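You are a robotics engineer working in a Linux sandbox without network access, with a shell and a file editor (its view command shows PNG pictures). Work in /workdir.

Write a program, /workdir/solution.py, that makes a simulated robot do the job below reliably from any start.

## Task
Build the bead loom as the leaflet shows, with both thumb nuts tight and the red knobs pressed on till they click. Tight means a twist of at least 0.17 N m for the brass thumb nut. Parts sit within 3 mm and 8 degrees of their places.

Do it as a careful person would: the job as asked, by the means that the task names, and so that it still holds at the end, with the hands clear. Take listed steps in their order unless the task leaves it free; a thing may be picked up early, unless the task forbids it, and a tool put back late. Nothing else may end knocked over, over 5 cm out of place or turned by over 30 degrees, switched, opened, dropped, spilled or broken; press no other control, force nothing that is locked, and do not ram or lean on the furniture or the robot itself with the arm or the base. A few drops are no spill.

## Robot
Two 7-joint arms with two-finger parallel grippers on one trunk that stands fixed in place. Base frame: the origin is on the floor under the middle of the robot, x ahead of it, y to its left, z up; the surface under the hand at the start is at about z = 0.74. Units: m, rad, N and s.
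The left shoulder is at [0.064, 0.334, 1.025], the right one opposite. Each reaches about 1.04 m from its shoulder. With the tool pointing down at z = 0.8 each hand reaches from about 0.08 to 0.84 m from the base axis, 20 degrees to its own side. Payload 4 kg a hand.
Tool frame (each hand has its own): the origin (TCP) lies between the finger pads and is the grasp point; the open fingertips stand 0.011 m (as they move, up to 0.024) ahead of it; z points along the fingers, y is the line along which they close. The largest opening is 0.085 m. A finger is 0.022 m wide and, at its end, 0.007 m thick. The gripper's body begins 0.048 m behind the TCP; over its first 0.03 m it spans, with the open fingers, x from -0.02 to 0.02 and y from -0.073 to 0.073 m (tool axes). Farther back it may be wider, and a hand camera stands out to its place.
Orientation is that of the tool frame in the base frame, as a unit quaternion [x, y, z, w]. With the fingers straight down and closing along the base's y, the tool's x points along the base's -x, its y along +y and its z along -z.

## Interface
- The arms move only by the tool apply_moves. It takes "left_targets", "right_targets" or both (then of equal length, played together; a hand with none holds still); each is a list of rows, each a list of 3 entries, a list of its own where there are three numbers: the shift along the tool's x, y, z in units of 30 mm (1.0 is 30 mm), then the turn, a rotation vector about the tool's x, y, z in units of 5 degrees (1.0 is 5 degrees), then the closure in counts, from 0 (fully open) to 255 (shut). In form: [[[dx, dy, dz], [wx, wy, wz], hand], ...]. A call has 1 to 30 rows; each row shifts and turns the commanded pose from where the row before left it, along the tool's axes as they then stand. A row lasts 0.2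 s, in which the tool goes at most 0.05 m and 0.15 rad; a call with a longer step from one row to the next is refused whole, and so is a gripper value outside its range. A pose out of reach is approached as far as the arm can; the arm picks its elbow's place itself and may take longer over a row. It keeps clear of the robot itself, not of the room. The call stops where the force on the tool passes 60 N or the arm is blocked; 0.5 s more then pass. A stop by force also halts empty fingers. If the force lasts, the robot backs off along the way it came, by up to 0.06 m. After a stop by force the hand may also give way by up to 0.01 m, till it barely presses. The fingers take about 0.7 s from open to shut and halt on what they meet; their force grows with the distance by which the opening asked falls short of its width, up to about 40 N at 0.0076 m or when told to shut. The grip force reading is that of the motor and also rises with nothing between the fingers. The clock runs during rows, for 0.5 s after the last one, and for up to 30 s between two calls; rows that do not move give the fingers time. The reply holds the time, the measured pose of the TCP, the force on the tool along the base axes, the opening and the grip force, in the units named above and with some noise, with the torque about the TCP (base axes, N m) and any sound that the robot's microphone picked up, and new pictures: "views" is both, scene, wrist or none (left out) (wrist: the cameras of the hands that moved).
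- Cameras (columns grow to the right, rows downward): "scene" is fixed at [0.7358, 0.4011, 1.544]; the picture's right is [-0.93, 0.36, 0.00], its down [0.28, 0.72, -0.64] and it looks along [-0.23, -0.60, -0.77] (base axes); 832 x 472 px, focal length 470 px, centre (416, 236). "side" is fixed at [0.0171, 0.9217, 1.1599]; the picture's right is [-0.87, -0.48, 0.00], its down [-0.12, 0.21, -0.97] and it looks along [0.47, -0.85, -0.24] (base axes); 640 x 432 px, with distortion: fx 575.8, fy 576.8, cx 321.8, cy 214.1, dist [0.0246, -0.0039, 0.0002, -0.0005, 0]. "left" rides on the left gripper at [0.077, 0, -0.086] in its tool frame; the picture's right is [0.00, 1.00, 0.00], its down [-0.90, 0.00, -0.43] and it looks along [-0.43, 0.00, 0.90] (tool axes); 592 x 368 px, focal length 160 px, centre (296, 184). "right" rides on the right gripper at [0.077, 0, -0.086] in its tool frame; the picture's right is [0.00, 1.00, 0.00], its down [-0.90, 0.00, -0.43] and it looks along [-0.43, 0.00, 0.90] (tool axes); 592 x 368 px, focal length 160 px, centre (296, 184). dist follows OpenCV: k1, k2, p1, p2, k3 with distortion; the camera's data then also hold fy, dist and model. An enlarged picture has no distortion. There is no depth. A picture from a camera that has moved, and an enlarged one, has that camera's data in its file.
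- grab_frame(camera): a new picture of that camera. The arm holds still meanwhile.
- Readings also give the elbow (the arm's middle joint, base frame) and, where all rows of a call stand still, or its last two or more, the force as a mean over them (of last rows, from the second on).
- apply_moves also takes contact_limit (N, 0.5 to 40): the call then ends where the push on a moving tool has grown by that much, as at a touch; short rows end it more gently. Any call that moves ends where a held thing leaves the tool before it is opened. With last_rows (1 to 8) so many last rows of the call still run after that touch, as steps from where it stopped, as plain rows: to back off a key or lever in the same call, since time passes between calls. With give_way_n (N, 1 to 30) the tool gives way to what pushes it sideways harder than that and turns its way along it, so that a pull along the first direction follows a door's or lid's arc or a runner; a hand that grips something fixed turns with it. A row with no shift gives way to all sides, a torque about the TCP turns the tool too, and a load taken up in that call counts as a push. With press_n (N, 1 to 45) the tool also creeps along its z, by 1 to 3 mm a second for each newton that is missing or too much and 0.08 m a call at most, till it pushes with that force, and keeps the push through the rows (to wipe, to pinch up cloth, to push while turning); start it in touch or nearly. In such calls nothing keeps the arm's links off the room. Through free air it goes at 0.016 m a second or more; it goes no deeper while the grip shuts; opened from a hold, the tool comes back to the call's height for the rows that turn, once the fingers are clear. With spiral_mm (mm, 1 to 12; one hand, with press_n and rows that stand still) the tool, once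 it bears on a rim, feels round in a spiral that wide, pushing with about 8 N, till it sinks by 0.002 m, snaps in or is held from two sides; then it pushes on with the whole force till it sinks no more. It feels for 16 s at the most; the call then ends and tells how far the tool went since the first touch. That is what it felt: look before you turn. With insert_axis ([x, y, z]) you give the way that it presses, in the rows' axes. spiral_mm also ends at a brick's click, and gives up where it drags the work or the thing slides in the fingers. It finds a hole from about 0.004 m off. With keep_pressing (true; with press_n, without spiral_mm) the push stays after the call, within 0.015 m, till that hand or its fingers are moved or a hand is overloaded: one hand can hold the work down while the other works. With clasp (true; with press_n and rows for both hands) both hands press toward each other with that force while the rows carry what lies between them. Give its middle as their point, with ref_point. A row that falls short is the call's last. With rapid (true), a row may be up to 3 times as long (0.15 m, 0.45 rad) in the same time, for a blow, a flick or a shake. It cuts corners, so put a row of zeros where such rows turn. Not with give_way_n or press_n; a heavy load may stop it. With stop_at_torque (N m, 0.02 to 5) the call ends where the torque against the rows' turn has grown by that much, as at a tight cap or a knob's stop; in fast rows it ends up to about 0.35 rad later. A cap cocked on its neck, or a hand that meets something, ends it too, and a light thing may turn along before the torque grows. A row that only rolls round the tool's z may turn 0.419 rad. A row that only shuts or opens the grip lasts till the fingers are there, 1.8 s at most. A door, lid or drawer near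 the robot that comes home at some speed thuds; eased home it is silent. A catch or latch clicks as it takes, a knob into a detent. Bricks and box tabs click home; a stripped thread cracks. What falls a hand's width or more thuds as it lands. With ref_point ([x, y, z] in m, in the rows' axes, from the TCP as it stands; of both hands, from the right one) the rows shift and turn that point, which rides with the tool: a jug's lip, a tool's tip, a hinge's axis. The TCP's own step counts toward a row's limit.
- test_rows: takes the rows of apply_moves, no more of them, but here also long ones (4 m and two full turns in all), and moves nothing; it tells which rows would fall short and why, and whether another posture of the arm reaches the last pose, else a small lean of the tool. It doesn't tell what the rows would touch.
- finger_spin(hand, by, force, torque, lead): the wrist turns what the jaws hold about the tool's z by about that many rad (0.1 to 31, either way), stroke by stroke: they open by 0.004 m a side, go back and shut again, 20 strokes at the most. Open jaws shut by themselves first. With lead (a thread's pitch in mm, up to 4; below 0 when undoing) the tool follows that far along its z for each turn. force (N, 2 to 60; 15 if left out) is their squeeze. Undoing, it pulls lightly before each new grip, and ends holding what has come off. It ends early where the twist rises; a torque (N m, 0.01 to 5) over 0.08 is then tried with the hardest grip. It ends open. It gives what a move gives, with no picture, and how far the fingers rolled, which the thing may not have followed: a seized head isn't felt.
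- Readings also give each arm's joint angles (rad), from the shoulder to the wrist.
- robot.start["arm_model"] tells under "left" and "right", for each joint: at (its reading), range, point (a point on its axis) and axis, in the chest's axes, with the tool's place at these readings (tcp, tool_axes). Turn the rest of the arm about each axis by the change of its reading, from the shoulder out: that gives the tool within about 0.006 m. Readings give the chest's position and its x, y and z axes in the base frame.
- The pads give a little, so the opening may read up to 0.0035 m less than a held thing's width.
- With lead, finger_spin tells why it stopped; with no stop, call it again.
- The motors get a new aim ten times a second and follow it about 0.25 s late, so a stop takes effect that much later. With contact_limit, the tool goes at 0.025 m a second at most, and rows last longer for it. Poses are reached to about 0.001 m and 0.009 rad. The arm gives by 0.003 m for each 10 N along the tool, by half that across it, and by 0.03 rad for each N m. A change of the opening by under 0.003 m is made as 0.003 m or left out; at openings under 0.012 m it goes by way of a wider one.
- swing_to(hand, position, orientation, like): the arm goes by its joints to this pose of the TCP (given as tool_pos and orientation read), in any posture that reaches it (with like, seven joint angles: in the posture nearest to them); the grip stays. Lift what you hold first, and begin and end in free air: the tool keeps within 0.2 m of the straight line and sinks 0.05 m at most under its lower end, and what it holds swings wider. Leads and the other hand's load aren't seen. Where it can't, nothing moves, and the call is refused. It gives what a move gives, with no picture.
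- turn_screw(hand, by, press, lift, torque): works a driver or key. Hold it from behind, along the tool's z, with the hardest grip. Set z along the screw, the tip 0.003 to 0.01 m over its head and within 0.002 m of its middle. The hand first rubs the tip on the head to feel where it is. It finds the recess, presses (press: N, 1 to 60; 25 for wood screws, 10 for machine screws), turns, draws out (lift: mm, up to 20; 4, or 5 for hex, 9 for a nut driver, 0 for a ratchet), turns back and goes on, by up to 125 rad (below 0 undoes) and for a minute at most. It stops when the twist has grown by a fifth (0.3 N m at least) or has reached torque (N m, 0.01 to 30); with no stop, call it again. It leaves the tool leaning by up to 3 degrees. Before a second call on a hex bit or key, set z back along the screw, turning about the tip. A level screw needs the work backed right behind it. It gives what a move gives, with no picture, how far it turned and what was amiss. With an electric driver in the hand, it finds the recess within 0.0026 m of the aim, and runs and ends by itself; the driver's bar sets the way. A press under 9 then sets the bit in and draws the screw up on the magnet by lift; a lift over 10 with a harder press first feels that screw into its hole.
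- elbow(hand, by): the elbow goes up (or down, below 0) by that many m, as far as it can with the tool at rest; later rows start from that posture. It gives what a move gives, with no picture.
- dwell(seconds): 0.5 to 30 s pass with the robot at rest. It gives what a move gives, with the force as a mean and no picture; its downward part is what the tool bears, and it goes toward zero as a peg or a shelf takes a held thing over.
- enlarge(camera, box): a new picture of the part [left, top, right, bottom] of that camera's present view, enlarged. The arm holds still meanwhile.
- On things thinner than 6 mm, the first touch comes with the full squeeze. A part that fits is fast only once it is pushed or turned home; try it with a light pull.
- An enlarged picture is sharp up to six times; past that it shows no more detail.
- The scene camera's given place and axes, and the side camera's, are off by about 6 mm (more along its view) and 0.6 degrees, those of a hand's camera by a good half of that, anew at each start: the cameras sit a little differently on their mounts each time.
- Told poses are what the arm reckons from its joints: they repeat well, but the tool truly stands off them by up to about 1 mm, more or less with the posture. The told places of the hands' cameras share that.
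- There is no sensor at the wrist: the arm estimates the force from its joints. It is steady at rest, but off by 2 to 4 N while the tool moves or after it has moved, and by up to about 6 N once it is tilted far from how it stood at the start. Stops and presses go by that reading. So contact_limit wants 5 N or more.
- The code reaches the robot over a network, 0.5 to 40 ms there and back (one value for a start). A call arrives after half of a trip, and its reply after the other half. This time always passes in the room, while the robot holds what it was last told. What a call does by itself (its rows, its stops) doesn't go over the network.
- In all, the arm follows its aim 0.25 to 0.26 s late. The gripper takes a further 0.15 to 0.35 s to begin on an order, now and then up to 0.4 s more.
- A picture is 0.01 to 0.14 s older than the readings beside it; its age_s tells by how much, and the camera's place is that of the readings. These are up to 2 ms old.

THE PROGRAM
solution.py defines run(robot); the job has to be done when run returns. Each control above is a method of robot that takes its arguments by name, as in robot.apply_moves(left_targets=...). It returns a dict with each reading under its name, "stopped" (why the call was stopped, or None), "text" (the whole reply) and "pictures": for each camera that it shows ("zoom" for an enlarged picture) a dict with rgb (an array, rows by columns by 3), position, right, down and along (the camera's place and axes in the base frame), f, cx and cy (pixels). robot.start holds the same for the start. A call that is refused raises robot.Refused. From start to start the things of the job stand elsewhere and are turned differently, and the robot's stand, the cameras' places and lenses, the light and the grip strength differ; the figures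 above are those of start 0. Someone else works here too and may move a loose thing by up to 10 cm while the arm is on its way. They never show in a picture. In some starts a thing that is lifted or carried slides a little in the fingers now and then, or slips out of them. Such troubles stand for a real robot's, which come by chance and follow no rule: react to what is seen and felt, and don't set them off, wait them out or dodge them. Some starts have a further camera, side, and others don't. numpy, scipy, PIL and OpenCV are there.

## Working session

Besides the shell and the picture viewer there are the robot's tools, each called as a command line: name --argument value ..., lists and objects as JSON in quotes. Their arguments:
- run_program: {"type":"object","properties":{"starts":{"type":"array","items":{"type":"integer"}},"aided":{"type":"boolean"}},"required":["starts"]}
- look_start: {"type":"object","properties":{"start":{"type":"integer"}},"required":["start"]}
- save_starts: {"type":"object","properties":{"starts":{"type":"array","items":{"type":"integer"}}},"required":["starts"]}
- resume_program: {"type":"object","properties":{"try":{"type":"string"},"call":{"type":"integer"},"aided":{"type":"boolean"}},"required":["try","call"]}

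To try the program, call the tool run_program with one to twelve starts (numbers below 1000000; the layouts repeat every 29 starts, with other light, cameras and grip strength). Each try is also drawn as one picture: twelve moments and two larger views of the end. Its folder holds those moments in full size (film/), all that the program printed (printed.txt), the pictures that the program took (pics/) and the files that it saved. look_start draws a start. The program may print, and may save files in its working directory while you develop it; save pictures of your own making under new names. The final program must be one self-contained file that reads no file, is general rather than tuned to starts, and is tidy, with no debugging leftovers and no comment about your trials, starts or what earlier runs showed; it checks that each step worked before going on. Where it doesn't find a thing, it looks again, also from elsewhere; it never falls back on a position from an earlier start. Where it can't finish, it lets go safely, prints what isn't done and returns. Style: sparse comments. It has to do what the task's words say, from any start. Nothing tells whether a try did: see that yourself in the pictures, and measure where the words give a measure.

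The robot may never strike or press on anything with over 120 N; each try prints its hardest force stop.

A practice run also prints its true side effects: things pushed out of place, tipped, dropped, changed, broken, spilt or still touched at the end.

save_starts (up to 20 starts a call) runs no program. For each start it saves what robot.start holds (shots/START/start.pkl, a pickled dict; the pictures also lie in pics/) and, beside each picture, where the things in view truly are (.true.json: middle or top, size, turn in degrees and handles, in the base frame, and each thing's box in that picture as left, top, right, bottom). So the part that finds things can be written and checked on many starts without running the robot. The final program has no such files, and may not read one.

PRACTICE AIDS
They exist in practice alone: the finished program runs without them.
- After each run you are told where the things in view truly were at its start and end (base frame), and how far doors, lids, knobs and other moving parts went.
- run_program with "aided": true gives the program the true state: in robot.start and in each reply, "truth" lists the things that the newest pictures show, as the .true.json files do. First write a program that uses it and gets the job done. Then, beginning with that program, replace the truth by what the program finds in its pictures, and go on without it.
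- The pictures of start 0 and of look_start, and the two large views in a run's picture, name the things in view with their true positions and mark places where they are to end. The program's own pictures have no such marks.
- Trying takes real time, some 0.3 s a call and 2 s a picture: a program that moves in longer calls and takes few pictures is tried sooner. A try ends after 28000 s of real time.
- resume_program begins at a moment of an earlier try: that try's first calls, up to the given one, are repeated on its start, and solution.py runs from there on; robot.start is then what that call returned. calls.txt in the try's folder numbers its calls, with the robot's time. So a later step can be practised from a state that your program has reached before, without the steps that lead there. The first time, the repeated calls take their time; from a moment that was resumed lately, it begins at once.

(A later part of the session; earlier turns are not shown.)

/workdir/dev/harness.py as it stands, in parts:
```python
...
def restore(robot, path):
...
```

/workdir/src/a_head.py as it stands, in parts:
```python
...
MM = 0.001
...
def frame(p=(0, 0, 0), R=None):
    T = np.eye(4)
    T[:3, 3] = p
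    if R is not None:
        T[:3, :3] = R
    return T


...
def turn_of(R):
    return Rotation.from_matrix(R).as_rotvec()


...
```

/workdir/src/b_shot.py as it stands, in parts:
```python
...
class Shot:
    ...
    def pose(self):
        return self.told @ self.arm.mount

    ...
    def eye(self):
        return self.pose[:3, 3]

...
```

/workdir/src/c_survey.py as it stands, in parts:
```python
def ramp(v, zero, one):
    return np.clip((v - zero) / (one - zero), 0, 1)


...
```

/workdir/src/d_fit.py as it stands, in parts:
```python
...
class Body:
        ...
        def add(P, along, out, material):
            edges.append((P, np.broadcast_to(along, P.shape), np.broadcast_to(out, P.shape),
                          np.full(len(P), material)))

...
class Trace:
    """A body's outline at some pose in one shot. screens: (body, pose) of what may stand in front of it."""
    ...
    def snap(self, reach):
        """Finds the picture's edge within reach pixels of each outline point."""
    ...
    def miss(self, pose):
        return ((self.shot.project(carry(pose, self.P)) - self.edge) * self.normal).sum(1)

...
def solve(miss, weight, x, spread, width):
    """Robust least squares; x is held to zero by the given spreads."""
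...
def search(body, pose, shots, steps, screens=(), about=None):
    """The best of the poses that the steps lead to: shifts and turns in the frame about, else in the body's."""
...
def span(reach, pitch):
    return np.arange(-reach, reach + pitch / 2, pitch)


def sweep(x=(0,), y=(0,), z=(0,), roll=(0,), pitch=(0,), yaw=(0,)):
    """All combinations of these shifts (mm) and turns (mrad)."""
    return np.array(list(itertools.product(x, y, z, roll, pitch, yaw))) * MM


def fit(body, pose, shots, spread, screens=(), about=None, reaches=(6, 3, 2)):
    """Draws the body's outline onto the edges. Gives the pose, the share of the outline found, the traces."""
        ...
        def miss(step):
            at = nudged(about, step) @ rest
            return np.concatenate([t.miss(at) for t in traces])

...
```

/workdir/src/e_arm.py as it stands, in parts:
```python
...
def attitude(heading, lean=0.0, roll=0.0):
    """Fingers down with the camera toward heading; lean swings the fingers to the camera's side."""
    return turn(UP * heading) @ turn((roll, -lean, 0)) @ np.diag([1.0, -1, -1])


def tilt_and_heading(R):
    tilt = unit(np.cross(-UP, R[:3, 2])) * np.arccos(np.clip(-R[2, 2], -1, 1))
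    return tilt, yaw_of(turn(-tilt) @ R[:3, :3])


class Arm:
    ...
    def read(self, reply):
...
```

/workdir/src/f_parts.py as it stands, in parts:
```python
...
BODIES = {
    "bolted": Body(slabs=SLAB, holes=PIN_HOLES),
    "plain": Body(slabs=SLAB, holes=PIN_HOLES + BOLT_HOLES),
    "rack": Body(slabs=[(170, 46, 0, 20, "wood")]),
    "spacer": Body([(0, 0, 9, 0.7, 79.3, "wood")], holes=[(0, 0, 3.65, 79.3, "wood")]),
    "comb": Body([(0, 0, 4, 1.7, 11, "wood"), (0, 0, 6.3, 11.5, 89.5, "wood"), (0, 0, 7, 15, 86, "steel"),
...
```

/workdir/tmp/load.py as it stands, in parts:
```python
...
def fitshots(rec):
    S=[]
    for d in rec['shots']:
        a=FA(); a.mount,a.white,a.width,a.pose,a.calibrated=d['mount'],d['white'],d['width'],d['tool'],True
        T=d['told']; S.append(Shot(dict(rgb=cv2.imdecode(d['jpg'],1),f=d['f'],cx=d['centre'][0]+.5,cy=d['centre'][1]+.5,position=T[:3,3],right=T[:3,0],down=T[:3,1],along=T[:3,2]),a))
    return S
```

```bash
cd /workdir && cat dev/harness.py tmp/ed.py tmp/st.py tmp/load.py tmp/ident.py tmp/brief.py tmp/tile.py; ls dev tmp runs
```

```text
# ================= DEV HARNESS
import pickle, time, traceback, functools, sys
_FITS = []
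np.set_printoptions(suppress=True, linewidth=200, precision=2)
_LOG = open('log.txt', 'w'); _N = [0]; _D = [0]; _T0 = time.time(); _IND = [0]; _SUM = []; _LOST = [0]
def log(*a):
    print(f'[{_N[0]}]' + ' ' * _IND[0], *a, file=_LOG, flush=True)
def ps(T):
    return f'{(T[:3,3]*1000).round(1)} yaw {np.degrees(yaw_of(T)):.1f} ax {(T[:2,2]*1000).round(0)}'
class _Rob:
    def __init__(s, r): s._r = r; s.start = r.start; s.Refused = r.Refused; s.truth = []
    def __getattr__(s, k):
        if k.startswith('_'): raise AttributeError(k)
        def f(**kw):
            _N[0] += 1
            r = getattr(s._r, k)(**kw)
            if r.get('truth'): s.truth = r['truth']
            if k not in ('enlarge', 'grab_frame'):
                side = 'left' if 'left_targets' in kw else 'right'
                ex = [l for l in r['text'].split('\n') if not l.startswith(('left_', 'right_', 'chest', 'time')) and 'joints allow' not in l and 'stops so far' not in l]
                opt = {a: b for a, b in kw.items() if 'targets' not in a and 'axis' not in a}
                if (ex and k != 'elbow') or r['stopped']:
                    log('  >', k, opt, ex, 't', r.get('time'), r.get(side + '_tool_pos'), 'F', r.get(side + '_wrist_force'), 'T', r.get(side + '_ft_torque'), 'w', r.get(side + '_grip_width'))
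            return r
        return f
_fit = fit
def fit(body, pose, shots, spread, screens=(), about=None, reaches=(6, 3, 2)):
    out = _fit(body, pose, shots, spread, screens, about, reaches)
    _FITS.append(dict(n=_D[0], call=_N[0], kind=next((k for k, b in BODIES.items() if b is body), 'x'), start=pose, pose=out[0], share=out[1], by=sys._getframe(1).f_code.co_name,
                      shots=[dict(f=s.f, centre=s.centre, told=s.told, tool=s.tool, width=s.width, mount=s.arm.mount, white=s.arm.white, jpg=cv2.imencode('.jpg', s.rgb.astype(np.uint8), [1, 97, cv2.IMWRITE_JPEG_SAMPLING_FACTOR, cv2.IMWRITE_JPEG_SAMPLING_FACTOR_444])[1]) for s in shots]))
    name = next((k for k, b in BODIES.items() if b is body), 'x')
    d = inv(pose) @ out[0]
    log('fit', name, f'#{_D[0]} share {out[1]:.2f} n', sum(len(t.P) for t in out[2]), ps(out[0]), 'd', d[:3, 3] * 1000, (turn_of(d[:3, :3]) * 1000).round(0))
    ims = []
    for s in shots:
        im = cv2.resize(s.rgb.astype(np.uint8), None, fx=2, fy=2, interpolation=cv2.INTER_CUBIC)
        for t in out[2]:
            if t.shot is s:
                for u, m, w in zip(s.project(carry(out[0], t.P)), t.miss(out[0]), t.weight):
                    cv2.circle(im, tuple(int(v) for v in (u + .5) * 2), 1, (0, 255, 0) if abs(m) < 1 and w > .45 else (255, 0, 255), -1)
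        ims.append(im)
    cv2.imwrite(f'dbg_{_D[0]:03d}_{name}_c{_N[0]}.jpg', np.vstack(ims)[..., ::-1], [1, 80]); _D[0] += 1
    return out
def _short(a):
    if isinstance(a, Thing): return a.kind + str((a.pose[:3, 3] * 1000).round(0))
    if isinstance(a, Arm): return a.side
    if isinstance(a, np.ndarray): return ps(a) if a.shape == (4, 4) else '..'
    if isinstance(a, (tuple, list)): return '(' + ','.join(_short(x) for x in a[:6]) + ')'
    if isinstance(a, float): return f'{a:.4g}'
    return str(a)[:30]
def _wrap(cls, name):
    f = getattr(cls, name)
    def g(self, *a, **k):
        log(name, *[_short(x) for x in a]); _IND[0] += 1
        try:
            r = f(self, *a, **k)
        except Trouble as e:
            if not hasattr(e, 'seen'):
                e.seen = 1; _LOST[0] += name == 'find'; log('!!!', type(e).__name__, e); _SUM.append(f'{_N[0]}:{name}:{str(e)[:60]}')
            if _LOST[0] > 0: raise RuntimeError('abort')
            raise
        finally: _IND[0] -= 1
        if name == 'settle':
            log(' miss', ((carry(a[0], a[1]) - carry(self.pose, a[1])) * 1000).round(2).tolist(), 'rot', (turn_of(a[0][:3, :3] @ self.pose[:3, :3].T) * 1000).round(0), 'F', self.force)
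        elif name in ('measure_held', 'pick') and self.busy.load:
            log(' in_hand', ps(self.busy.load.in_hand), 'w', self.busy.width)
        elif name == 'calibrate':
            log(' mount', self.right.mount[:3, 3] * 1000, turn_of(self.right.mount[:3, :3]) * 1000)
        elif r is not None: log(' ->', _short(r))
        if name == 'take_stock':
            for t in self.things: log('   ', t.kind, ps(t.pose))
        if name in ('prepare', 'put_on', 'step', 'fetch'): _save(self, name)
        return r
    setattr(cls, name, g)
def _save(b, name):
    th = b.things
    ix = lambda t: th.index(t) if t in th else None
    st = {k: v for k, v in vars(b).items() if not isinstance(v, (Arm, Thing)) and k not in ('things', 'robot') and not callable(v)}
    st['scenery'] = st['scenery'].astype(np.float16)
    import gzip
    pickle.dump(dict(st=st, things=[{k: (ix(v) if k == 'rack' else v) for k, v in vars(t).items() if k != 'body'} for t in th], loom=ix(b.loom), busy=b.busy.side,
        arms={a.side: {k: (ix(v) if k == 'load' else v) for k, v in vars(a).items() if k != 'robot'} for a in (b.left, b.right)}), gzip.open(f'state_{_N[0]:04d}_{name}.pkl', 'wb'))
def restore(robot, path):
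    import gzip, glob
    path = sorted(glob.glob(path))[-1]
    d = pickle.load(gzip.open(path)); b = Builder.__new__(Builder); vars(b).update(d['st']); b.scenery = b.scenery.astype(np.float32); b.robot = robot
    b.things = [Thing(t['kind'], t['pose']) for t in d['things']]
    for t, s in zip(b.things, d['things']):
        vars(t).update(s); t.rack = None if s['rack'] is None else b.things[s['rack']]
        t.width, t.height, t.grip = SIZES[t.kind]
    b.loom = b.things[d['loom']]
    for k, v in d['arms'].items():
        a = Arm.__new__(Arm); vars(a).update(v); a.robot = robot; setattr(b, k, a); a.load = None if a.load is None else b.things[a.load]
    b.busy = getattr(b, d['busy'])
    _N[0] = int(path.split('state_')[1][:4])
    return b
for _n, _f in list((n, c) for c in Builder.__mro__[:-1] for n, f in vars(c).items() if callable(f) and not isinstance(f, staticmethod)):
    if _n not in ('__init__', 'loose', 'heights', 'screens', 'build', 'standoff', 'travel', 'note', 'top_side', 'persist', 'best_grasp', 'free_spots', 'guesses', 'set_scenery'): _wrap(_f, _n)
_wrap(Arm, 'settle')
_run = run
def main(robot): _run(robot)
def run(robot):
    try: main(_Rob(robot))
    except Exception: log(traceback.format_exc()); print(traceback.format_exc().strip().split('\n')[-1][-100:])
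    pickle.dump(_FITS, open('fits.pkl', 'wb'))
    print('real', round(time.time() - _T0), 's;', _SUM)
def edit(p,*pairs):
    p='/workdir/'+p; s=open(p).read()
    for a,b in pairs:
        assert s.count(a)==1,(p,a,s.count(a)); s=s.replace(a,b)
    open(p,'w').write(s)
def between(p,a,b,new):
    p='/workdir/'+p; s=open(p).read(); i=s.index(a); j=s.index(b,i+1) if b else len(s)
    open(p,'w').write(s[:i]+new+s[j:])
exec(open('/workdir/tmp/load.py').read())
import gzip
_h=open('/workdir/dev/harness.py').read()
_N=[0]
exec(_h[_h.index('def restore'):_h.index('for _n, _f in list')])
exec(_h[_h.index('def ps'):_h.index('class _Rob')])
import glob,pickle,sys,time
sys.path.append('/workdir/tmp')
from tile import tile
for f in sorted(glob.glob('/workdir/src/[a-y]_*.py')): exec(compile(open(f).read(),f,'exec'))
np.set_printoptions(suppress=True,linewidth=200,precision=3)
class FA:
    def __init__(s): s.mount=np.eye(4);s.calibrated=False;s.width=0.0852;s.white=np.ones(3)
def loadsv(f):
    V,T,C=pickle.load(open(f,'rb'));a=FA();S=[];Z=[]
    for p,R,q,c in V: a.pose=frame(p,R);S.append(Shot(c,a))
    for p,R,q,c,zs in C: a.pose=frame(p,R);Z.append([Shot(z,a) for z in zs])
    return a,S,T,Z
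import json
def runshots(run, kind='right', first=1, count=14):
    st=pickle.load(open('/workdir/shots/0/start.pkl','rb')); p=st['pictures']['right']
    a=FA(); a.pose=frame(st['right_tool_pos'],Rotation.from_quat(st['right_orientation']).as_matrix()); a.white=np.full(3,190.)
    cam=inv(a.pose)@Shot(p,a).told; S=[]
    for f in sorted(glob.glob(f'/workdir/runs/{run}/pics/*_{kind}.json'),key=lambda f:int(f.split('/')[-1].split('_')[0]))[first:first+count]:
        c=json.load(open(f)); c['rgb']=cv2.imread(f[:-4]+'png')[...,::-1]
        a.pose=Shot(c,a).told@inv(cam); S.append(Shot(c,a))
    return a,S
def fitshots(rec):
    S=[]
    for d in rec['shots']:
        a=FA(); a.mount,a.white,a.width,a.pose,a.calibrated=d['mount'],d['white'],d['width'],d['tool'],True
        T=d['told']; S.append(Shot(dict(rgb=cv2.imdecode(d['jpg'],1),f=d['f'],cx=d['centre'][0]+.5,cy=d['centre'][1]+.5,position=T[:3,3],right=T[:3,0],down=T[:3,1],along=T[:3,2]),a))
    return S
exec(open('tmp/st.py').read())
Builder=type('B',(Seeker,),{})
ims=[]
for r in map(int,sys.argv[1:]):
    for D in pickle.load(open(f'runs/025_start{r}/drops.pkl','rb'))[:-1]:
        b=restore(None,f'runs/025_start{r}/state_{D["call"]:04d}_drop.pkl')
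        th=Thing(D['kind'],D['at']); th.lost=True; b.things.append(th)
        S=fitshots(D); sv=Survey(S,b.right.white); t0=time.time(); sc=b.screens(th)
        L=sorted([b.best_way(sv,w,sc) for w in b.guesses(sv,th)],key=lambda f:-f[0])
        f=b.right_way_round(sv,L[0][1],sc)
        tr=min([t for t in D['truth'] if th.kind in t['name'] and ('knob' in t['name'])==(th.kind=='knob')],key=lambda t:norm(t['centre'][:2]-th.middle[:2]))
        print(r,th.kind,'true',tr['centre'],tr['tilt'],'err',((f.middle-tr['centre'])*1000).round(0),'tilt',round(np.degrees(tilt_of(f.pose))),[round(l[0],2) for l in L[:4]],len(L),round(time.time()-t0),'s',flush=True)
import sys,re
for r in sys.argv[1:]:
    out=[]; last=None
    for l in open(f'/workdir/runs/{r}/log.txt'):
        m=re.match(r'\[(\d+)\] +(.*)',l)
        if not m: continue
        t=m[2]
        if t.startswith('step '): out.append(f'\n  {m[1]} {t[5:].strip()}:')
        elif not out: continue
        elif t.startswith('fit bolted'):
            p=re.search(r'\[ *(\S+) +(\S+) .*?\] yaw (\S+)',t); p=[float(p[i]) for i in (1,2,3)]
            if last: out.append('loom(%.1f,%.1f,%.1f)'%tuple(a-b for a,b in zip(p,last)))
            last=p
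        elif 'since the first touch' in t: out.append('spiral'+str([round(float(v)*1000,1) for v in re.search(r'touch: \[(.*?)\]',t)[1].split(',')]).replace(' ',''))
        elif 'spiral' in t: out.append('spiral?')
        elif t.startswith('!!!'): out.append(t[:50].strip())
        elif 'heard' in t: out.append(re.search(r"heard: (.*?)'",t)[1])
        elif t.startswith('in_hand'):
            p=re.search(r'\[ *(\S+) +(\S+) +(\S+) *\] yaw \S+ ax \[ *(\S+) +(\S+) *\]',t); p=[float(p[i]) for i in (1,2,3,4,5)]
            if ih and (abs(p[0]-ih[0])>1.2 or abs(p[2]-ih[2])>1.2): out.append('slid(%.1f,%.1f,%.0f)'%(p[0]-ih[0],p[2]-ih[2],p[3]-ih[3]))
            ih=p
        elif t.startswith('pick '): ih=None
        elif t.startswith(('ferry','drag')): out.append(t.split()[0])
        elif t.startswith('seg') and float(t.split()[2]): out.append('tw%.2f'%float(t.split()[2]))
        elif 'out of reach' in t: out.append('REACH')
    print(r,re.sub(r'\n  \d+ \w+ -?\d:(?= \n|$)','',' '.join(out)).replace('\n ',' |'))
import sys, numpy as np, cv2
from PIL import Image
def tile(files,out,cols=2,w=800):
    ims=[]
    for f in files:
        im=np.array(Image.open(f).convert('RGB')) if isinstance(f,str) else f
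        h=int(im.shape[0]*w/im.shape[1]); im=cv2.resize(im,(w,h),interpolation=cv2.INTER_AREA if w<im.shape[1] else cv2.INTER_CUBIC)
        if isinstance(f,str): cv2.putText(im,f.split('/')[-1][:-4],(5,18),0,0.55,(255,0,255),2)
        ims.append(im)
    H=max(i.shape[0] for i in ims)
    ims=[np.pad(i,((0,H-i.shape[0]),(0,0),(0,0))) for i in ims]
    while len(ims)%cols: ims.append(ims[0]*0)
    Image.fromarray(np.vstack([np.hstack(ims[j:j+cols]) for j in range(0,len(ims),cols)])).save(out)
if __name__=='__main__':
    tile(sys.argv[4:],sys.argv[1],int(sys.argv[2]),int(sys.argv[3]))
dev:
harness.py
lib0.py
t.py

runs:
003_start0
004_start0
005_start0
006_start0
007_start4
008_start18
008_start26
008_start4
008_start49
008_start53
008_start6
009_start23
010_start23
011_start23
012_start23
013_start23
014_start23
015_start23
016_start23
017_start23
018_start23
019_start0
019_start4
020_start0
021_start0
022_start0
023_start1
023_start10
023_start2
023_start22
023_start28
023_start3
023_start5
023_start7
023_start8
023_start9
024_start7
025_start1
025_start2
025_start28
025_start5
025_start7
025_start8
026_start28
027_start28

tmp:
a.jpg
a.png
b.jpg
b.png
brief.py
c.jpg
cal.py
col.py
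ed.py
geo.py
geo2.py
holes.py
ident.py
lay.png
lay.py
load.py
m0.png
m12.png
m18.png
m24.png
m6.png
mont.py
nutbase.py
o.png
o1.txt
pads.py
st.py
sv.py
t.png
t1.py
t2.py
tile.py
x.npy
x1.py
```

View /workdir/start0/pics/000_scene.png

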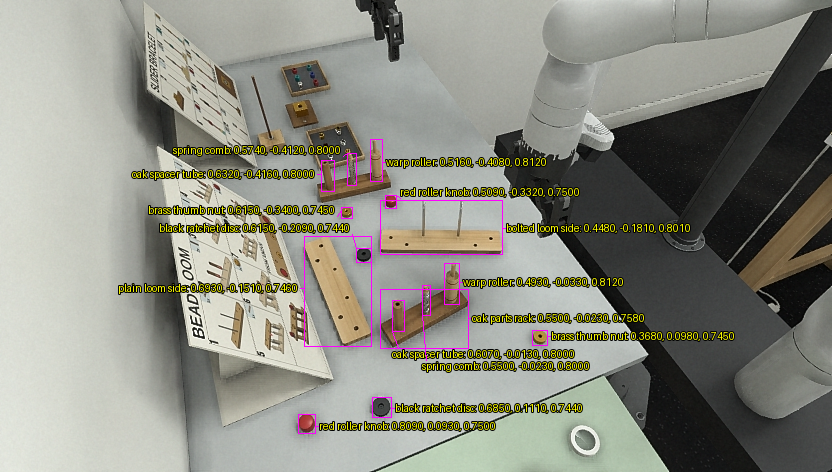

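```bash
cd /workdir && ls runs/023_start1 | grep -v dbg_ | head -50; cat dev/t.py; df -h /workdir | tail -1; du -sh runs
```

```text
calls.txt
film
film.png
fits.pkl
log.txt
pics
printed.txt
solution.py
state_0052_prepare.pkl
state_0062_fetch.pkl
state_0083_put_on.pkl
state_0083_step.pkl
state_0093_fetch.pkl
state_0117_put_on.pkl
state_0117_step.pkl
state_0127_fetch.pkl
state_0145_put_on.pkl
state_0145_step.pkl
state_0155_fetch.pkl
state_0172_put_on.pkl
state_0172_step.pkl
state_0182_fetch.pkl
state_0200_put_on.pkl
state_0200_step.pkl
state_0210_fetch.pkl
state_0233_put_on.pkl
state_0233_step.pkl
state_0277_fetch.pkl
state_0302_put_on.pkl
state_0302_step.pkl
state_0313_fetch.pkl
state_0339_put_on.pkl
state_0476_step.pkl
state_0506_fetch.pkl
state_0525_put_on.pkl
state_0639_step.pkl
state_0651_fetch.pkl
state_0673_put_on.pkl
state_0673_step.pkl
state_0684_fetch.pkl
state_0706_put_on.pkl
state_0706_step.pkl
state_0716_fetch.pkl
state_0742_put_on.pkl
state_0751_step.pkl
state_0788_fetch.pkl
state_0810_put_on.pkl
state_0817_step.pkl
def main(robot):
    b = Builder(robot); arm = b.right
    uw = Arm.unwind; Arm.unwind = lambda s: None
    b.park(arm); print(arm.joints, ps(arm.pose), arm.roll_sign)
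    uw(arm); print(arm.joints, ps(arm.pose), [l for l in arm.text.split('\n') if not l.startswith(('left', 'right', 'chest'))])
    b.park(b.left)
    for y in (-.7, -.5, -.3):
        arm.go(frame((.5, y, 1.05), attitude(1.4))); print(arm.joints)
/dev/vda        252G  3.4G   78G   5% /
1.8G	runs
```

```bash
cd /workdir && cat tmp/holes.py; cat tmp/lay.py; cat > tmp/firm.py <<'E'
exec(open('tmp/st.py').read())
import collections
out=collections.defaultdict(list)
for r in (1,2,3,5,7,8,9,10,22,28):
    for rec in pickle.load(open(f'runs/023_start{r}/fits.pkl','rb')):
        if rec['by'] not in ('inspect','measure_loom') or rec['kind']=='x': continue
        S=fitshots(rec); tr=[Trace(s,BODIES[rec['kind']],rec['pose']) for s in S]; tr=[t.snap(2) for t in tr if len(t.P)>8]
        if not tr: continue
        n=np.concatenate([t.normal for t in tr]); w=np.concatenate([(np.abs(t.miss(rec['pose']))<1)*ramp(t.weight,.35,.55) for t in tr])
        firm=np.linalg.eigvals(np.linalg.solve(n.T@n+np.eye(2),n.T@(n*w[:,None]))).real.min()
        out[rec['by'],rec['kind']].append((rec['share'],w.mean(),firm))
for k,v in out.items():
    v=np.array(v); print(k,len(v),'share',np.sort(v[:,0])[:5].round(2),np.median(v[:,0]).round(2),'firm',np.sort(v[:,2])[:6].round(2),np.median(v[:,2]).round(2))
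E
python3 tmp/firm.py; python3 -c "
import pickle;s=pickle.load(open('/workdir/shots/0/start.pkl','rb'));print(s['arm_model']['right']['range'])"
```

```text
exec(open('tmp/load.py').read())
import re
V=collections.defaultdict(list); ims=collections.defaultdict(list)
for r in (1,2,5,7,8,10,22):
    L=open(f'runs/023_start{r}/log.txt').read()
    steps=[(int(m[1]),m[2],int(m[3])) for m in re.finditer(r'\[(\d+)\] step (\w+) (-?\d)',L)]
    done={(k,e):(steps[i+1][0] if i+1<len(steps) else 9999) for i,(c,k,e) in enumerate(steps)}
    for f in pickle.load(open(f'runs/023_start{r}/fits.pkl','rb')):
        if f['by']!='measure_loom' or f['call']>done.get(('nut',1),9999): continue
        if r==7 and 200<f['call']<300: continue
        for s in fitshots(f):
            for (k,e),(x,y,_,z,_) in zip((('comb',-1),('roller',-1),('comb',1),('roller',1)),PIN_HOLES):
                P=carry(f['pose'],(np.array([x,y,z])+[(a,b,0) for a in (-1.5,0,1.5) for b in (-1.5,0,1.5)])*MM)
                ring=carry(f['pose'],(np.array([x,y,z])+[(13*np.cos(a),13*np.sin(a),0) for a in np.arange(0,6.28,.4)])*MM)
                u=s.project(P)
                if not s.shows(u,20).all() or unit(s.eye-P[4])[2]<.8: continue
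                v=s.colours(u)[:,0].mean()/np.median(s.colours(s.project(ring))[:,0])
                key=(f['kind'],k,f['call']>done[k,e] and not (r==7 and k=='comb' and f['call']>200))
                V[key].append(v); ims[key].append((v,cv2.resize(cv2.getRectSubPix(s.rgb.astype(np.uint8),(60,60),tuple(map(float,u[4]))),None,fx=2,fy=2)))
rows=[]
for k in sorted(V):
    print(k,len(V[k]),np.percentile(V[k],[0,10,50,90,100]))
    I=sorted(ims[k],key=lambda t:t[0]); rows.append(np.hstack([I[int(j)][1] for j in np.linspace(0,len(I)-1,8)]))
cv2.imwrite('tmp/c.jpg',np.vstack(rows)[...,::-1])
import json,glob,numpy as np,cv2,collections
from PIL import Image
def truth(i):
    T={}
    for f in glob.glob(f'/workdir/shots/{i}/pics/*.true.json'):
        for t in json.load(open(f))['things']:
            c=t.get('centre') or t.get('top')
            T[(t['name'],tuple(c))]=t
    return list(T.values())
if __name__=='__main__':
    ims=[];sz=collections.defaultdict(set)
    for i in range(29):
        T=truth(i)
        im=np.full((300,400,3),255,np.uint8)
        P=lambda x,y:(int((0.45-y)*330),int((1.05-x)*330))
        for x in (0.2,0.4,0.6,0.8,1.0): cv2.line(im,P(x,1),P(x,-1),(220,220,220))
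        for y in (-0.6,-0.4,-0.2,0,0.2,0.4): cv2.line(im,P(0,y),P(2,y),(220,220,220) if y else (150,150,150))
        for t in T:
            sz[t['name']].add((tuple(t['size']),tuple(t.get('foot_top_z',[]))))
            c=t['centre'];a=np.radians(t['yaw']);s=t['size']
            col={'red roller knob':(255,0,0),'brass thumb nut':(220,180,0),'black ratchet disc':(0,0,0),'bolted loom side':(0,0,255),'plain loom side':(0,160,0),'warp roller':(255,0,255)}.get(t['name'],(130,130,130))
            pts=[P(c[0]+u*s[0]/2*np.cos(a)-v*s[1]/2*np.sin(a),c[1]+u*s[0]/2*np.sin(a)+v*s[1]/2*np.cos(a)) for u,v in((1,1),(1,-1),(-1,-1),(-1,1))]
            cv2.polylines(im,[np.array(pts)],True,col,1+(s[0]<0.04))
            if 'side' in t['name']:
                cv2.line(im,P(*c[:2]),P(c[0]-0.05*np.sin(a),c[1]+0.05*np.cos(a)),col)
        print(i,[(t['name'][:5],t['centre'][:2],t['yaw']) for t in T if 'loom side' in t['name']], collections.Counter(t['name'][:9] for t in T if t['name'].split()[0] in('red','brass','black','warp')).values())
        cv2.putText(im,str(i),(5,20),0,0.7,(0,0,0),2);cv2.rectangle(im,(0,0),(399,299),(0,0,0))
        ims.append(im)
    ims.append(ims[0]*0)
    Image.fromarray(np.vstack([np.hstack(ims[j:j+5]) for j in range(0,30,5)])).save('tmp/lay.png')
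    for k,v in sz.items(): print(k,v)
('inspect', 'rack') 61 share [0.72 0.77 0.82 0.87 0.89] 0.99 firm [0.41 0.48 0.49 0.49 0.49 0.5 ] 0.61
('inspect', 'spacer') 25 share [0.6  0.63 0.64 0.65 0.65] 0.82 firm [0.53 0.53 0.6  0.6  0.61 0.62] 0.73
('measure_loom', 'bolted') 66 share [0.08 0.28 0.91 0.91 0.95] 1.0 firm [0.   0.23 0.27 0.32 0.34 0.35] 0.92
('inspect', 'comb') 18 share [0.54 0.57 0.71 0.74 0.74] 0.77 firm [0.48 0.48 0.48 0.5  0.53 0.54] 0.58
('inspect', 'roller') 18 share [0.62 0.63 0.66 0.71 0.76] 0.8 firm [0.54 0.56 0.57 0.6  0.63 0.64] 0.7
('inspect', 'plain') 23 share [0.25 0.94 0.94 0.95 0.95] 0.99 firm [0.21 0.87 0.87 0.91 0.91 0.91] 0.97
('inspect', 'nut') 28 share [0.53 0.55 0.58 0.59 0.59] 0.85 firm [0.39 0.4  0.44 0.45 0.48 0.48] 0.64
('measure_loom', 'plain') 80 share [0.54 0.54 0.55 0.55 0.56] 0.72 firm [0.29 0.29 0.3  0.31 0.31 0.31] 0.46
('inspect', 'disc') 26 share [0.03 0.5  0.54 0.75 0.78] 0.84 firm [0.03 0.11 0.17 0.3  0.33 0.35] 0.6
('inspect', 'knob') 20 share [0.65 0.66 0.7  0.71 0.76] 0.8 firm [0.37 0.45 0.48 0.52 0.55 0.57] 0.62
[[-3.05433, 3.05433], [-2.19911, 2.19911], [-3.05433, 3.05433], [0.03491, 2.53073], [-3.05433, 3.05433], [-2.04204, 2.04204], [-3.05433, 3.05433]]
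```

```bash
cd /workdir && cat > tmp/held.py <<'E'
exec(open('tmp/st.py').read())
Builder=type('B',(Seeker,),{})
for r in map(int,sys.argv[1:]):
    F=[f for f in pickle.load(open(f'runs/023_start{r}/fits.pkl','rb')) if f['by']=='measure_held']
    sts=sorted(glob.glob(f'runs/023_start{r}/state_*_fetch.pkl')); calls=[int(s.split('state_')[1][:4]) for s in sts]+[9999]
    for i,s in enumerate(sts):
        b=restore(None,s); thing=b.right.load; seen=set()
        for f in F:
            if not calls[i]<f['call']<calls[i+1] or f['call'] in seen or f['kind']!=thing.kind or len(seen)>=2: continue
            seen.add(f['call'])
            if len(seen)==1: continue
            shots=fitshots(f); tool=shots[0].tool; pose=tool@thing.in_hand
            pads=tool@frame((0,0,.014)); plumb=frame(pads[:3,3],attitude(tilt_and_heading(pads)[1])); o=[]
            most=(thing.height-thing.grip)/MM-3
            for steps,spread in ((sweep(span(1.5,.3),span(1.5,.3)),(1,1,.02,3,1,10)),(sweep(y=span(1,.5),z=np.arange(-3,min(most,30),.5)),(.02,1,3,3,1,10)),(sweep(span(8,.8),z=span(min(most,12),1),pitch=span(200,20)),(3,1,3,3,30,10))):
                p,sh,_=fit(thing.body,search(thing.body,pose,shots,steps,about=plumb),shots,spread,about=plumb)
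                d=plumb[:3,:3].T@(p[:3,3]-pose[:3,3])*1000
                o.append('%.2f (%4.1f %4.1f %4.1f p%4.0f)'%(sh,*d,(plumb[:3,:3].T@turn_of(p[:3,:3]@pose[:3,:3].T))[1]*1000))
            print(r,f['call'],'%-7s'%thing.kind,'y0 %4.1f'%(thing.in_hand[1,3]*1000),*o,flush=True)
E
python3 tmp/held.py 1 2 3 5 > tmp/o1.txt & python3 tmp/held.py 8 9 10 22 > tmp/o2.txt; wait; cat tmp/o1.txt tmp/o2.txt
```

```text
1 71 spacer  y0  0.2 0.97 (-0.0  0.0  0.0 p   2) 0.98 ( 0.1  0.0 -0.2 p   1) 0.98 ( 0.0  0.0  0.4 p   8)
1 102 spacer  y0 -0.4 1.00 ( 0.1  0.6 -0.0 p   2) 0.99 ( 0.1  0.6  0.0 p   2) 1.00 ( 0.1  0.6  0.6 p  10)
1 135 comb    y0 -0.2 0.68 (-0.3  0.6  0.0 p   1) 0.68 ( 0.1  0.6 -0.5 p   1) 0.71 (-0.8  0.6  3.4 p  28)
1 163 comb    y0  0.3 0.68 (-0.1 -0.0  0.0 p   2) 0.72 ( 0.1 -0.0 -0.4 p   1) 0.78 (-0.4 -0.0  2.9 p  35)
1 190 roller  y0 -0.3 0.73 ( 0.0  0.4  0.0 p   1) 0.73 ( 0.0  0.4 -0.2 p   1) 0.76 (-4.1  0.2 -3.8 p -54)
1 218 roller  y0 -0.4 0.84 (-0.6  0.1  0.0 p   1) 0.89 ( 0.1  0.0 -0.9 p   1) 0.92 ( 0.4  0.0 -0.2 p  14)
1 285 plain   y0  0.1 0.86 ( 0.3  0.5 -0.0 p   1) 0.86 ( 0.0  0.5 -0.1 p   1) 0.88 ( 0.3  0.5 -0.2 p   5)
1 322 nut     y0  0.0 1.00 ( 0.5  0.5 -0.0 p  -0) 0.85 ( 0.0  0.5  0.7 p  -0) 0.89 (-0.9  0.5  1.3 p-124)
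1 515 nut     y0 -0.2 0.95 (-0.3  1.2  0.0 p   0) 0.85 (-0.0  1.3 -0.6 p  -0) 0.82 ( 0.4  1.3 -0.4 p 130)
1 659 disc    y0  0.2 0.95 (-0.1  0.4  0.0 p  -0) 0.95 (-0.0  0.4 -0.1 p  -0) 0.98 (-0.9  0.4  1.0 p -33)
1 692 disc    y0  0.5 0.94 ( 0.2  0.4  0.0 p   0) 0.94 (-0.0  0.4  0.3 p   0) 0.94 (-0.7  0.4  1.2 p -20)
1 724 knob    y0  0.1 0.94 (-0.4  0.7 -0.0 p  -0) 0.92 (-0.0  0.7 -0.5 p  -0) 0.91 ( 0.1  0.7 -0.4 p  29)
1 796 knob    y0 -0.3 0.73 (-0.4  0.7 -0.0 p  -0) 0.96 ( 0.0  0.7 -0.7 p   0) 0.88 ( 0.9  0.7 -1.4 p  61)
2 73 spacer  y0 -0.0 0.98 ( 0.1 -0.0 -0.0 p   0) 0.97 ( 0.0 -0.0  0.1 p   1) 0.98 (-0.2 -0.1  0.9 p   9)
2 107 spacer  y0 -0.5 0.97 ( 0.3 -0.1 -0.0 p   1) 0.97 ( 0.1 -0.1  0.2 p   2) 0.96 ( 0.3 -0.1  0.2 p   5)
2 138 comb    y0  0.2 0.77 ( 0.3 -0.1 -0.0 p   2) 0.76 ( 0.1 -0.1 -0.1 p   2) 0.86 ( 0.7 -0.1 -0.0 p   9)
2 166 comb    y0  0.5 0.68 ( 0.3 -0.5 -0.0 p   2) 0.69 ( 0.2 -0.5 -0.1 p   2) 0.61 (-2.7 -0.7  7.5 p -30)
2 198 roller  y0  1.0 0.78 ( 0.0 -0.5  0.0 p   1) 0.78 ( 0.1 -0.5 -0.3 p   1) 0.84 ( 1.0 -0.5 -0.9 p   5)
2 226 roller  y0  0.4 0.95 ( 0.2  0.6 -0.0 p   1) 0.94 ( 0.1  0.6 -0.0 p   1) 0.96 ( 0.8  0.6 -0.2 p   8)
2 260 plain   y0 -0.5 0.82 ( 0.4  0.2 -0.0 p   1) 0.82 ( 0.0  0.2  0.2 p   0) 0.85 ( 0.4  0.2 -0.1 p   3)
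2 293 nut     y0  0.3 0.86 (-0.5 -0.5 -0.0 p  -0) 1.00 ( 0.0 -0.5 -0.6 p  -0) 0.94 (-1.2 -0.5  0.6 p -76)
2 425 nut     y0  0.4 1.00 (-0.4 -0.6 -0.0 p  -0) 1.00 (-0.0 -0.7 -0.5 p  -0) 0.98 (-1.2 -0.7  0.7 p -65)
2 582 disc    y0  0.2 0.92 ( 0.3 -0.7  0.0 p   0) 0.91 ( 0.0 -0.7  0.4 p  -0) 0.95 (-0.8 -0.6  1.3 p -39)
2 610 disc    y0  0.5 0.65 (-0.2 -0.5  0.0 p   0) 0.58 (-0.0 -0.5 -0.2 p  -0) 0.85 (-0.9 -0.5  0.7 p-144)
2 644 knob    y0  0.3 0.85 (-0.2 -0.3  0.0 p  -0) 0.84 (-0.0 -0.3 -0.3 p  -0) 0.92 ( 0.0 -0.3 -2.0 p -96)
2 684 knob    y0  0.1 0.95 (-0.2 -0.3 -0.0 p   0) 0.89 (-0.0 -0.3 -0.3 p  -0) 0.98 (-0.0 -0.3 -1.4 p -96)
3 70 spacer  y0  0.0 1.00 ( 0.1  0.2  0.0 p  -1) 1.00 (-0.0  0.2  0.3 p  -1) 1.00 (-0.2  0.2  0.4 p   0)
3 102 spacer  y0  0.3 0.99 (-0.2 -0.3  0.0 p  -1) 0.99 (-0.1 -0.3 -0.1 p  -1) 0.99 (-0.5 -0.3  0.5 p   2)
3 132 comb    y0  0.1 0.78 ( 0.2 -0.1  0.0 p   1) 0.78 ( 0.1 -0.1 -0.0 p   2) 0.76 ( 0.5 -0.1 -0.3 p   3)
3 166 comb    y0  0.4 0.84 ( 0.2 -0.2 -0.0 p   2) 0.82 ( 0.1 -0.2  0.0 p   2) 0.81 ( 0.3 -0.2  0.5 p  10)
3 201 roller  y0 -0.2 0.89 ( 0.2 -0.0  0.0 p   1) 0.87 ( 0.1  0.0  0.0 p   1) 0.91 ( 0.7 -0.0 -0.3 p   5)
3 237 roller  y0 -0.5 0.80 (-0.4  0.2  0.0 p   1) 0.83 ( 0.0  0.2 -0.7 p   1) 0.78 (-6.9  0.0 -0.3 p -75)
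3 271 plain   y0  0.1 0.83 ( 0.5  0.5 -0.0 p   1) 0.84 (-0.0  0.5  0.3 p   0) 0.85 ( 0.3  0.5 -0.0 p   3)
5 70 spacer  y0 -0.1 0.79 (-1.4  0.1 -0.0 p   1) 0.98 ( 0.1  0.1 -1.5 p   1) 0.98 ( 0.3  0.1 -1.5 p   3)
5 102 spacer  y0 -0.3 0.95 (-0.4 -0.0 -0.0 p   3) 1.00 ( 0.1 -0.0 -0.7 p   1) 1.00 ( 0.1 -0.0 -0.5 p   4)
5 140 comb    y0  0.2 0.72 (-0.2 -0.5 -0.0 p   2) 0.76 ( 0.1 -0.5 -0.5 p   1) 0.79 ( 0.6 -0.5 -0.3 p  10)
5 170 comb    y0 -0.2 0.85 ( 1.3  0.6 -0.0 p   1) 0.73 ( 0.1  0.6  1.2 p   1) 0.81 ( 1.1  0.6  1.0 p  11)
5 201 roller  y0  0.5 0.86 ( 0.2 -0.0 -0.0 p   1) 0.83 ( 0.1 -0.0 -0.2 p   1) 0.90 ( 1.1  0.0 -0.4 p  12)
5 229 roller  y0  0.1 0.80 ( 0.2 -0.2 -0.0 p   0) 0.84 ( 0.1 -0.3 -0.9 p   1) 0.91 ( 1.0 -0.2 -1.3 p   8)
5 256 plain   y0 -0.1 0.86 ( 0.4  0.3  0.0 p  -0) 0.83 (-0.0  0.3  0.3 p  -0) 0.86 ( 0.4  0.3  0.0 p  -0)
5 297 nut     y0  0.4 0.90 (-0.2 -0.2 -0.0 p  -0) 1.00 ( 0.0 -0.2 -0.3 p  -0) 1.00 ( 0.1 -0.2 -0.4 p -23)
5 429 nut     y0 -0.4 0.95 ( 0.1  0.8  0.0 p  -0) 0.93 (-0.0  0.8  0.3 p  -0) 0.61 (-3.2  0.7  4.3 p-205)
5 566 disc    y0 -0.2 0.88 ( 0.1  0.8  0.0 p  -0) 0.89 (-0.0  0.8  0.1 p  -0) 0.91 (-1.1  0.8  1.6 p -83)
5 616 disc    y0  0.0 0.89 ( 0.0  0.6 -0.0 p  -1) 0.85 ( 0.0  0.6 -0.1 p  -0) 0.92 (-0.3  0.6  0.3 p -35)
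5 650 knob    y0 -0.2 0.69 (-0.1  0.6 -0.0 p  -0) 0.96 ( 0.0  0.6 -0.4 p   0) 0.98 ( 0.2  0.6 -1.0 p -38)
5 686 knob    y0 -0.3 0.73 (-0.2  0.4 -0.0 p  -0) 0.63 ( 0.0  0.4 -0.3 p  -0) 0.96 ( 0.9  0.4 -1.4 p -16)
8 70 spacer  y0  0.4 0.99 (-0.4  0.4 -0.0 p   1) 0.99 (-0.0  0.4 -0.6 p  -1) 0.99 (-0.3  0.4  0.0 p   3)
8 110 spacer  y0 -0.0 0.98 (-0.1  0.1 -0.0 p   2) 1.00 ( 0.1  0.1 -0.2 p   1) 1.00 ( 0.2  0.1 -0.1 p   3)
8 143 comb    y0  0.7 0.71 ( 0.2 -0.2 -0.0 p   2) 0.72 ( 0.2 -0.2 -0.3 p   2) 0.80 ( 0.8 -0.2 -0.6 p   5)
8 178 comb    y0 -0.3 0.72 (-0.0  0.1 -0.0 p   2) 0.74 ( 0.1  0.1 -0.4 p   2) 0.78 ( 0.5  0.1 -0.4 p   6)
8 207 roller  y0 -0.4 0.78 ( 0.1 -0.0 -0.0 p   1) 0.78 ( 0.1  0.0 -0.0 p   1) 0.80 (-3.9 -0.1  0.5 p -38)
8 239 roller  y0  0.7 0.91 (-0.5  0.1 -0.0 p   1) 0.95 ( 0.0  0.1 -0.8 p   0) 0.94 ( 0.1  0.1 -0.1 p   9)
8 272 plain   y0  0.2 0.82 (-0.0  0.1 -0.0 p   0) 0.87 ( 0.0  0.0 -0.4 p  -0) 0.86 ( 0.1  0.1 -0.5 p  -2)
8 309 nut     y0  0.2 0.82 ( 0.3 -0.0 -0.0 p  -0) 0.71 ( 0.0 -0.0  0.3 p  -0) 1.00 ( 0.4 -0.0 -0.3 p -31)
8 440 nut     y0  0.1 0.93 (-0.2  0.0 -0.0 p   0) 0.96 ( 0.0  0.0 -0.5 p   0) 0.98 ( 0.2 -0.0 -1.0 p -17)
8 582 disc    y0  0.4 0.91 ( 0.4 -0.1 -0.0 p  -0) 0.85 ( 0.0 -0.1  0.5 p  -0) 0.95 (-0.0 -0.1  0.5 p -27)
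8 634 disc    y0 -0.1 0.78 ( 0.5  0.5 -0.0 p  -1) 0.59 (-0.0  0.5  0.2 p  -0) 0.97 (-0.1  0.5  0.4 p -31)
8 665 knob    y0  0.0 0.87 ( 0.4  0.1 -0.0 p  -0) 0.70 ( 0.0  0.1  0.3 p   0) 0.98 ( 0.6  0.1 -0.5 p -20)
8 698 knob    y0  0.1 0.78 (-0.1 -0.0 -0.0 p  -0) 1.00 ( 0.0 -0.0 -0.2 p   0) 0.98 (-0.1 -0.0 -0.5 p -59)
9 70 spacer  y0  0.1 1.00 ( 0.2 -0.3 -0.0 p   1) 1.00 ( 0.1 -0.2  0.1 p   1) 1.00 ( 0.2 -0.3  0.1 p   3)
9 103 spacer  y0 -0.5 0.99 (-0.4 -0.3 -0.0 p   1) 0.99 (-0.1 -0.3 -0.7 p  -1) 0.99 (-0.2 -0.3 -0.4 p   0)
9 136 comb    y0 -0.2 0.67 ( 0.3  0.3 -0.0 p   2) 0.70 ( 0.1  0.3 -0.1 p   1) 0.84 ( 1.2  0.2 -0.8 p   7)
9 169 comb    y0  0.1 0.69 ( 0.5 -0.2 -0.0 p   2) 0.64 ( 0.2 -0.2  0.2 p   2) 0.67 (-0.3 -0.1  3.5 p  37)
9 207 roller  y0  0.4 0.75 ( 0.0 -0.4 -0.0 p   1) 0.79 ( 0.1 -0.4 -0.4 p   1) 0.79 ( 0.8 -0.4 -0.5 p  11)
9 242 roller  y0 -0.5 0.91 (-0.4  0.3 -0.0 p   1) 0.98 ( 0.1  0.3 -0.9 p   1) 0.97 ( 0.4  0.2 -0.7 p   7)
10 72 spacer  y0  0.1 1.00 (-0.4 -0.1  0.0 p  -2) 1.00 (-0.2 -0.1 -0.3 p  -2) 0.99 (-1.0 -0.1  1.1 p   3)
10 112 spacer  y0  0.3 0.95 ( 0.4 -0.1  0.0 p  -3) 0.94 (-0.0 -0.0  0.9 p  -1) 0.95 (-0.1 -0.0  0.7 p  -3)
10 148 comb    y0 -0.1 0.83 ( 0.2  0.3 -0.0 p   2) 0.82 ( 0.1  0.3 -0.0 p   2) 0.85 ( 0.3  0.3  0.4 p   9)
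10 175 comb    y0  0.1 0.76 ( 0.5 -0.3  0.0 p   1) 0.72 ( 0.1 -0.3  0.5 p   2) 0.76 ( 0.3 -0.3  0.7 p   7)
10 225 roller  y0 -0.2 0.86 ( 0.0  0.2  0.0 p   0) 0.86 ( 0.0  0.2 -0.0 p   0) 0.78 ( 0.8  0.2 -0.4 p  30)
10 252 roller  y0 -0.3 0.90 (-0.4  0.2  0.0 p   1) 0.93 ( 0.0  0.2 -0.8 p   0) 0.93 ( 0.1  0.2 -0.1 p   8)
10 303 plain   y0  0.3 0.89 ( 0.1  0.2  0.0 p  -0) 0.89 ( 0.0  0.2  0.0 p  -0) 0.88 ( 0.1  0.2 -0.0 p  -3)
10 343 nut     y0 -0.1 1.00 (-0.2  0.5 -0.0 p  -0) 1.00 (-0.0  0.5 -0.3 p  -0) 1.00 (-0.4  0.5  0.1 p -19)
22 70 spacer  y0 -0.0 0.95 (-0.2  0.4  0.0 p   1) 0.96 ( 0.0  0.4 -0.3 p   0) 0.96 (-0.4  0.4  1.0 p  10)
22 103 spacer  y0  0.2 0.95 (-0.1  0.5  0.0 p   1) 0.95 ( 0.0  0.5 -0.4 p   0) 0.95 (-0.2  0.5  1.0 p   6)
22 135 comb    y0  0.3 0.71 (-0.3  0.2  0.0 p   2) 0.75 ( 0.1  0.2 -0.6 p   1) 0.69 (-1.1  0.3  3.5 p  36)
22 168 comb    y0  0.8 0.75 ( 0.3 -0.3 -0.0 p   2) 0.73 ( 0.1 -0.3  0.1 p   1) 0.80 ( 0.5 -0.3  1.3 p  18)
22 197 roller  y0  0.4 0.82 (-0.1  0.0  0.0 p   1) 0.83 ( 0.1  0.0 -0.3 p   1) 0.85 ( 0.4  0.0  0.3 p  13)
22 233 roller  y0 -0.4 0.78 (-0.3  0.5  0.0 p   1) 0.83 ( 0.1  0.5 -0.6 p   1) 0.61 (-3.0  0.7 -5.6 p -98)
22 269 plain   y0  0.5 0.87 ( 0.7 -0.1  0.0 p   0) 0.84 ( 0.0 -0.1  0.9 p   0) 0.88 ( 0.5 -0.1  0.6 p   3)
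22 307 nut     y0  0.5 1.00 ( 0.4  0.4 -0.0 p  -0) 0.86 ( 0.0  0.4  0.5 p  -0) 0.98 (-0.4  0.3  0.8 p -66)
22 458 nut     y0  0.0 1.00 (-0.5  0.8  0.0 p   0) 0.87 (-0.0  0.8 -0.8 p  -0) 0.93 ( 0.1  0.8 -0.5 p  80)
22 644 disc    y0  0.1 0.94 ( 0.1  0.6  0.0 p   0) 0.94 (-0.0  0.6  0.1 p   0) 0.92 (-1.2  0.6  1.7 p -47)
22 674 disc    y0 -0.0 0.88 (-0.1  0.8  0.0 p   0) 0.86 (-0.0  0.8 -0.0 p   0) 0.93 (-1.2  0.8  1.5 p -35)
22 707 knob    y0  0.1 0.93 (-0.2  0.9  0.0 p  -0) 0.88 (-0.0  0.9 -0.3 p  -0) 0.84 ( 0.2  0.9  0.8 p 136)
22 743 knob    y0 -0.0 0.98 (-0.1  0.5 -0.0 p  -0) 0.97 (-0.0  0.5 -0.1 p  -0) 1.00 (-0.5  0.5  0.2 p -20)
```

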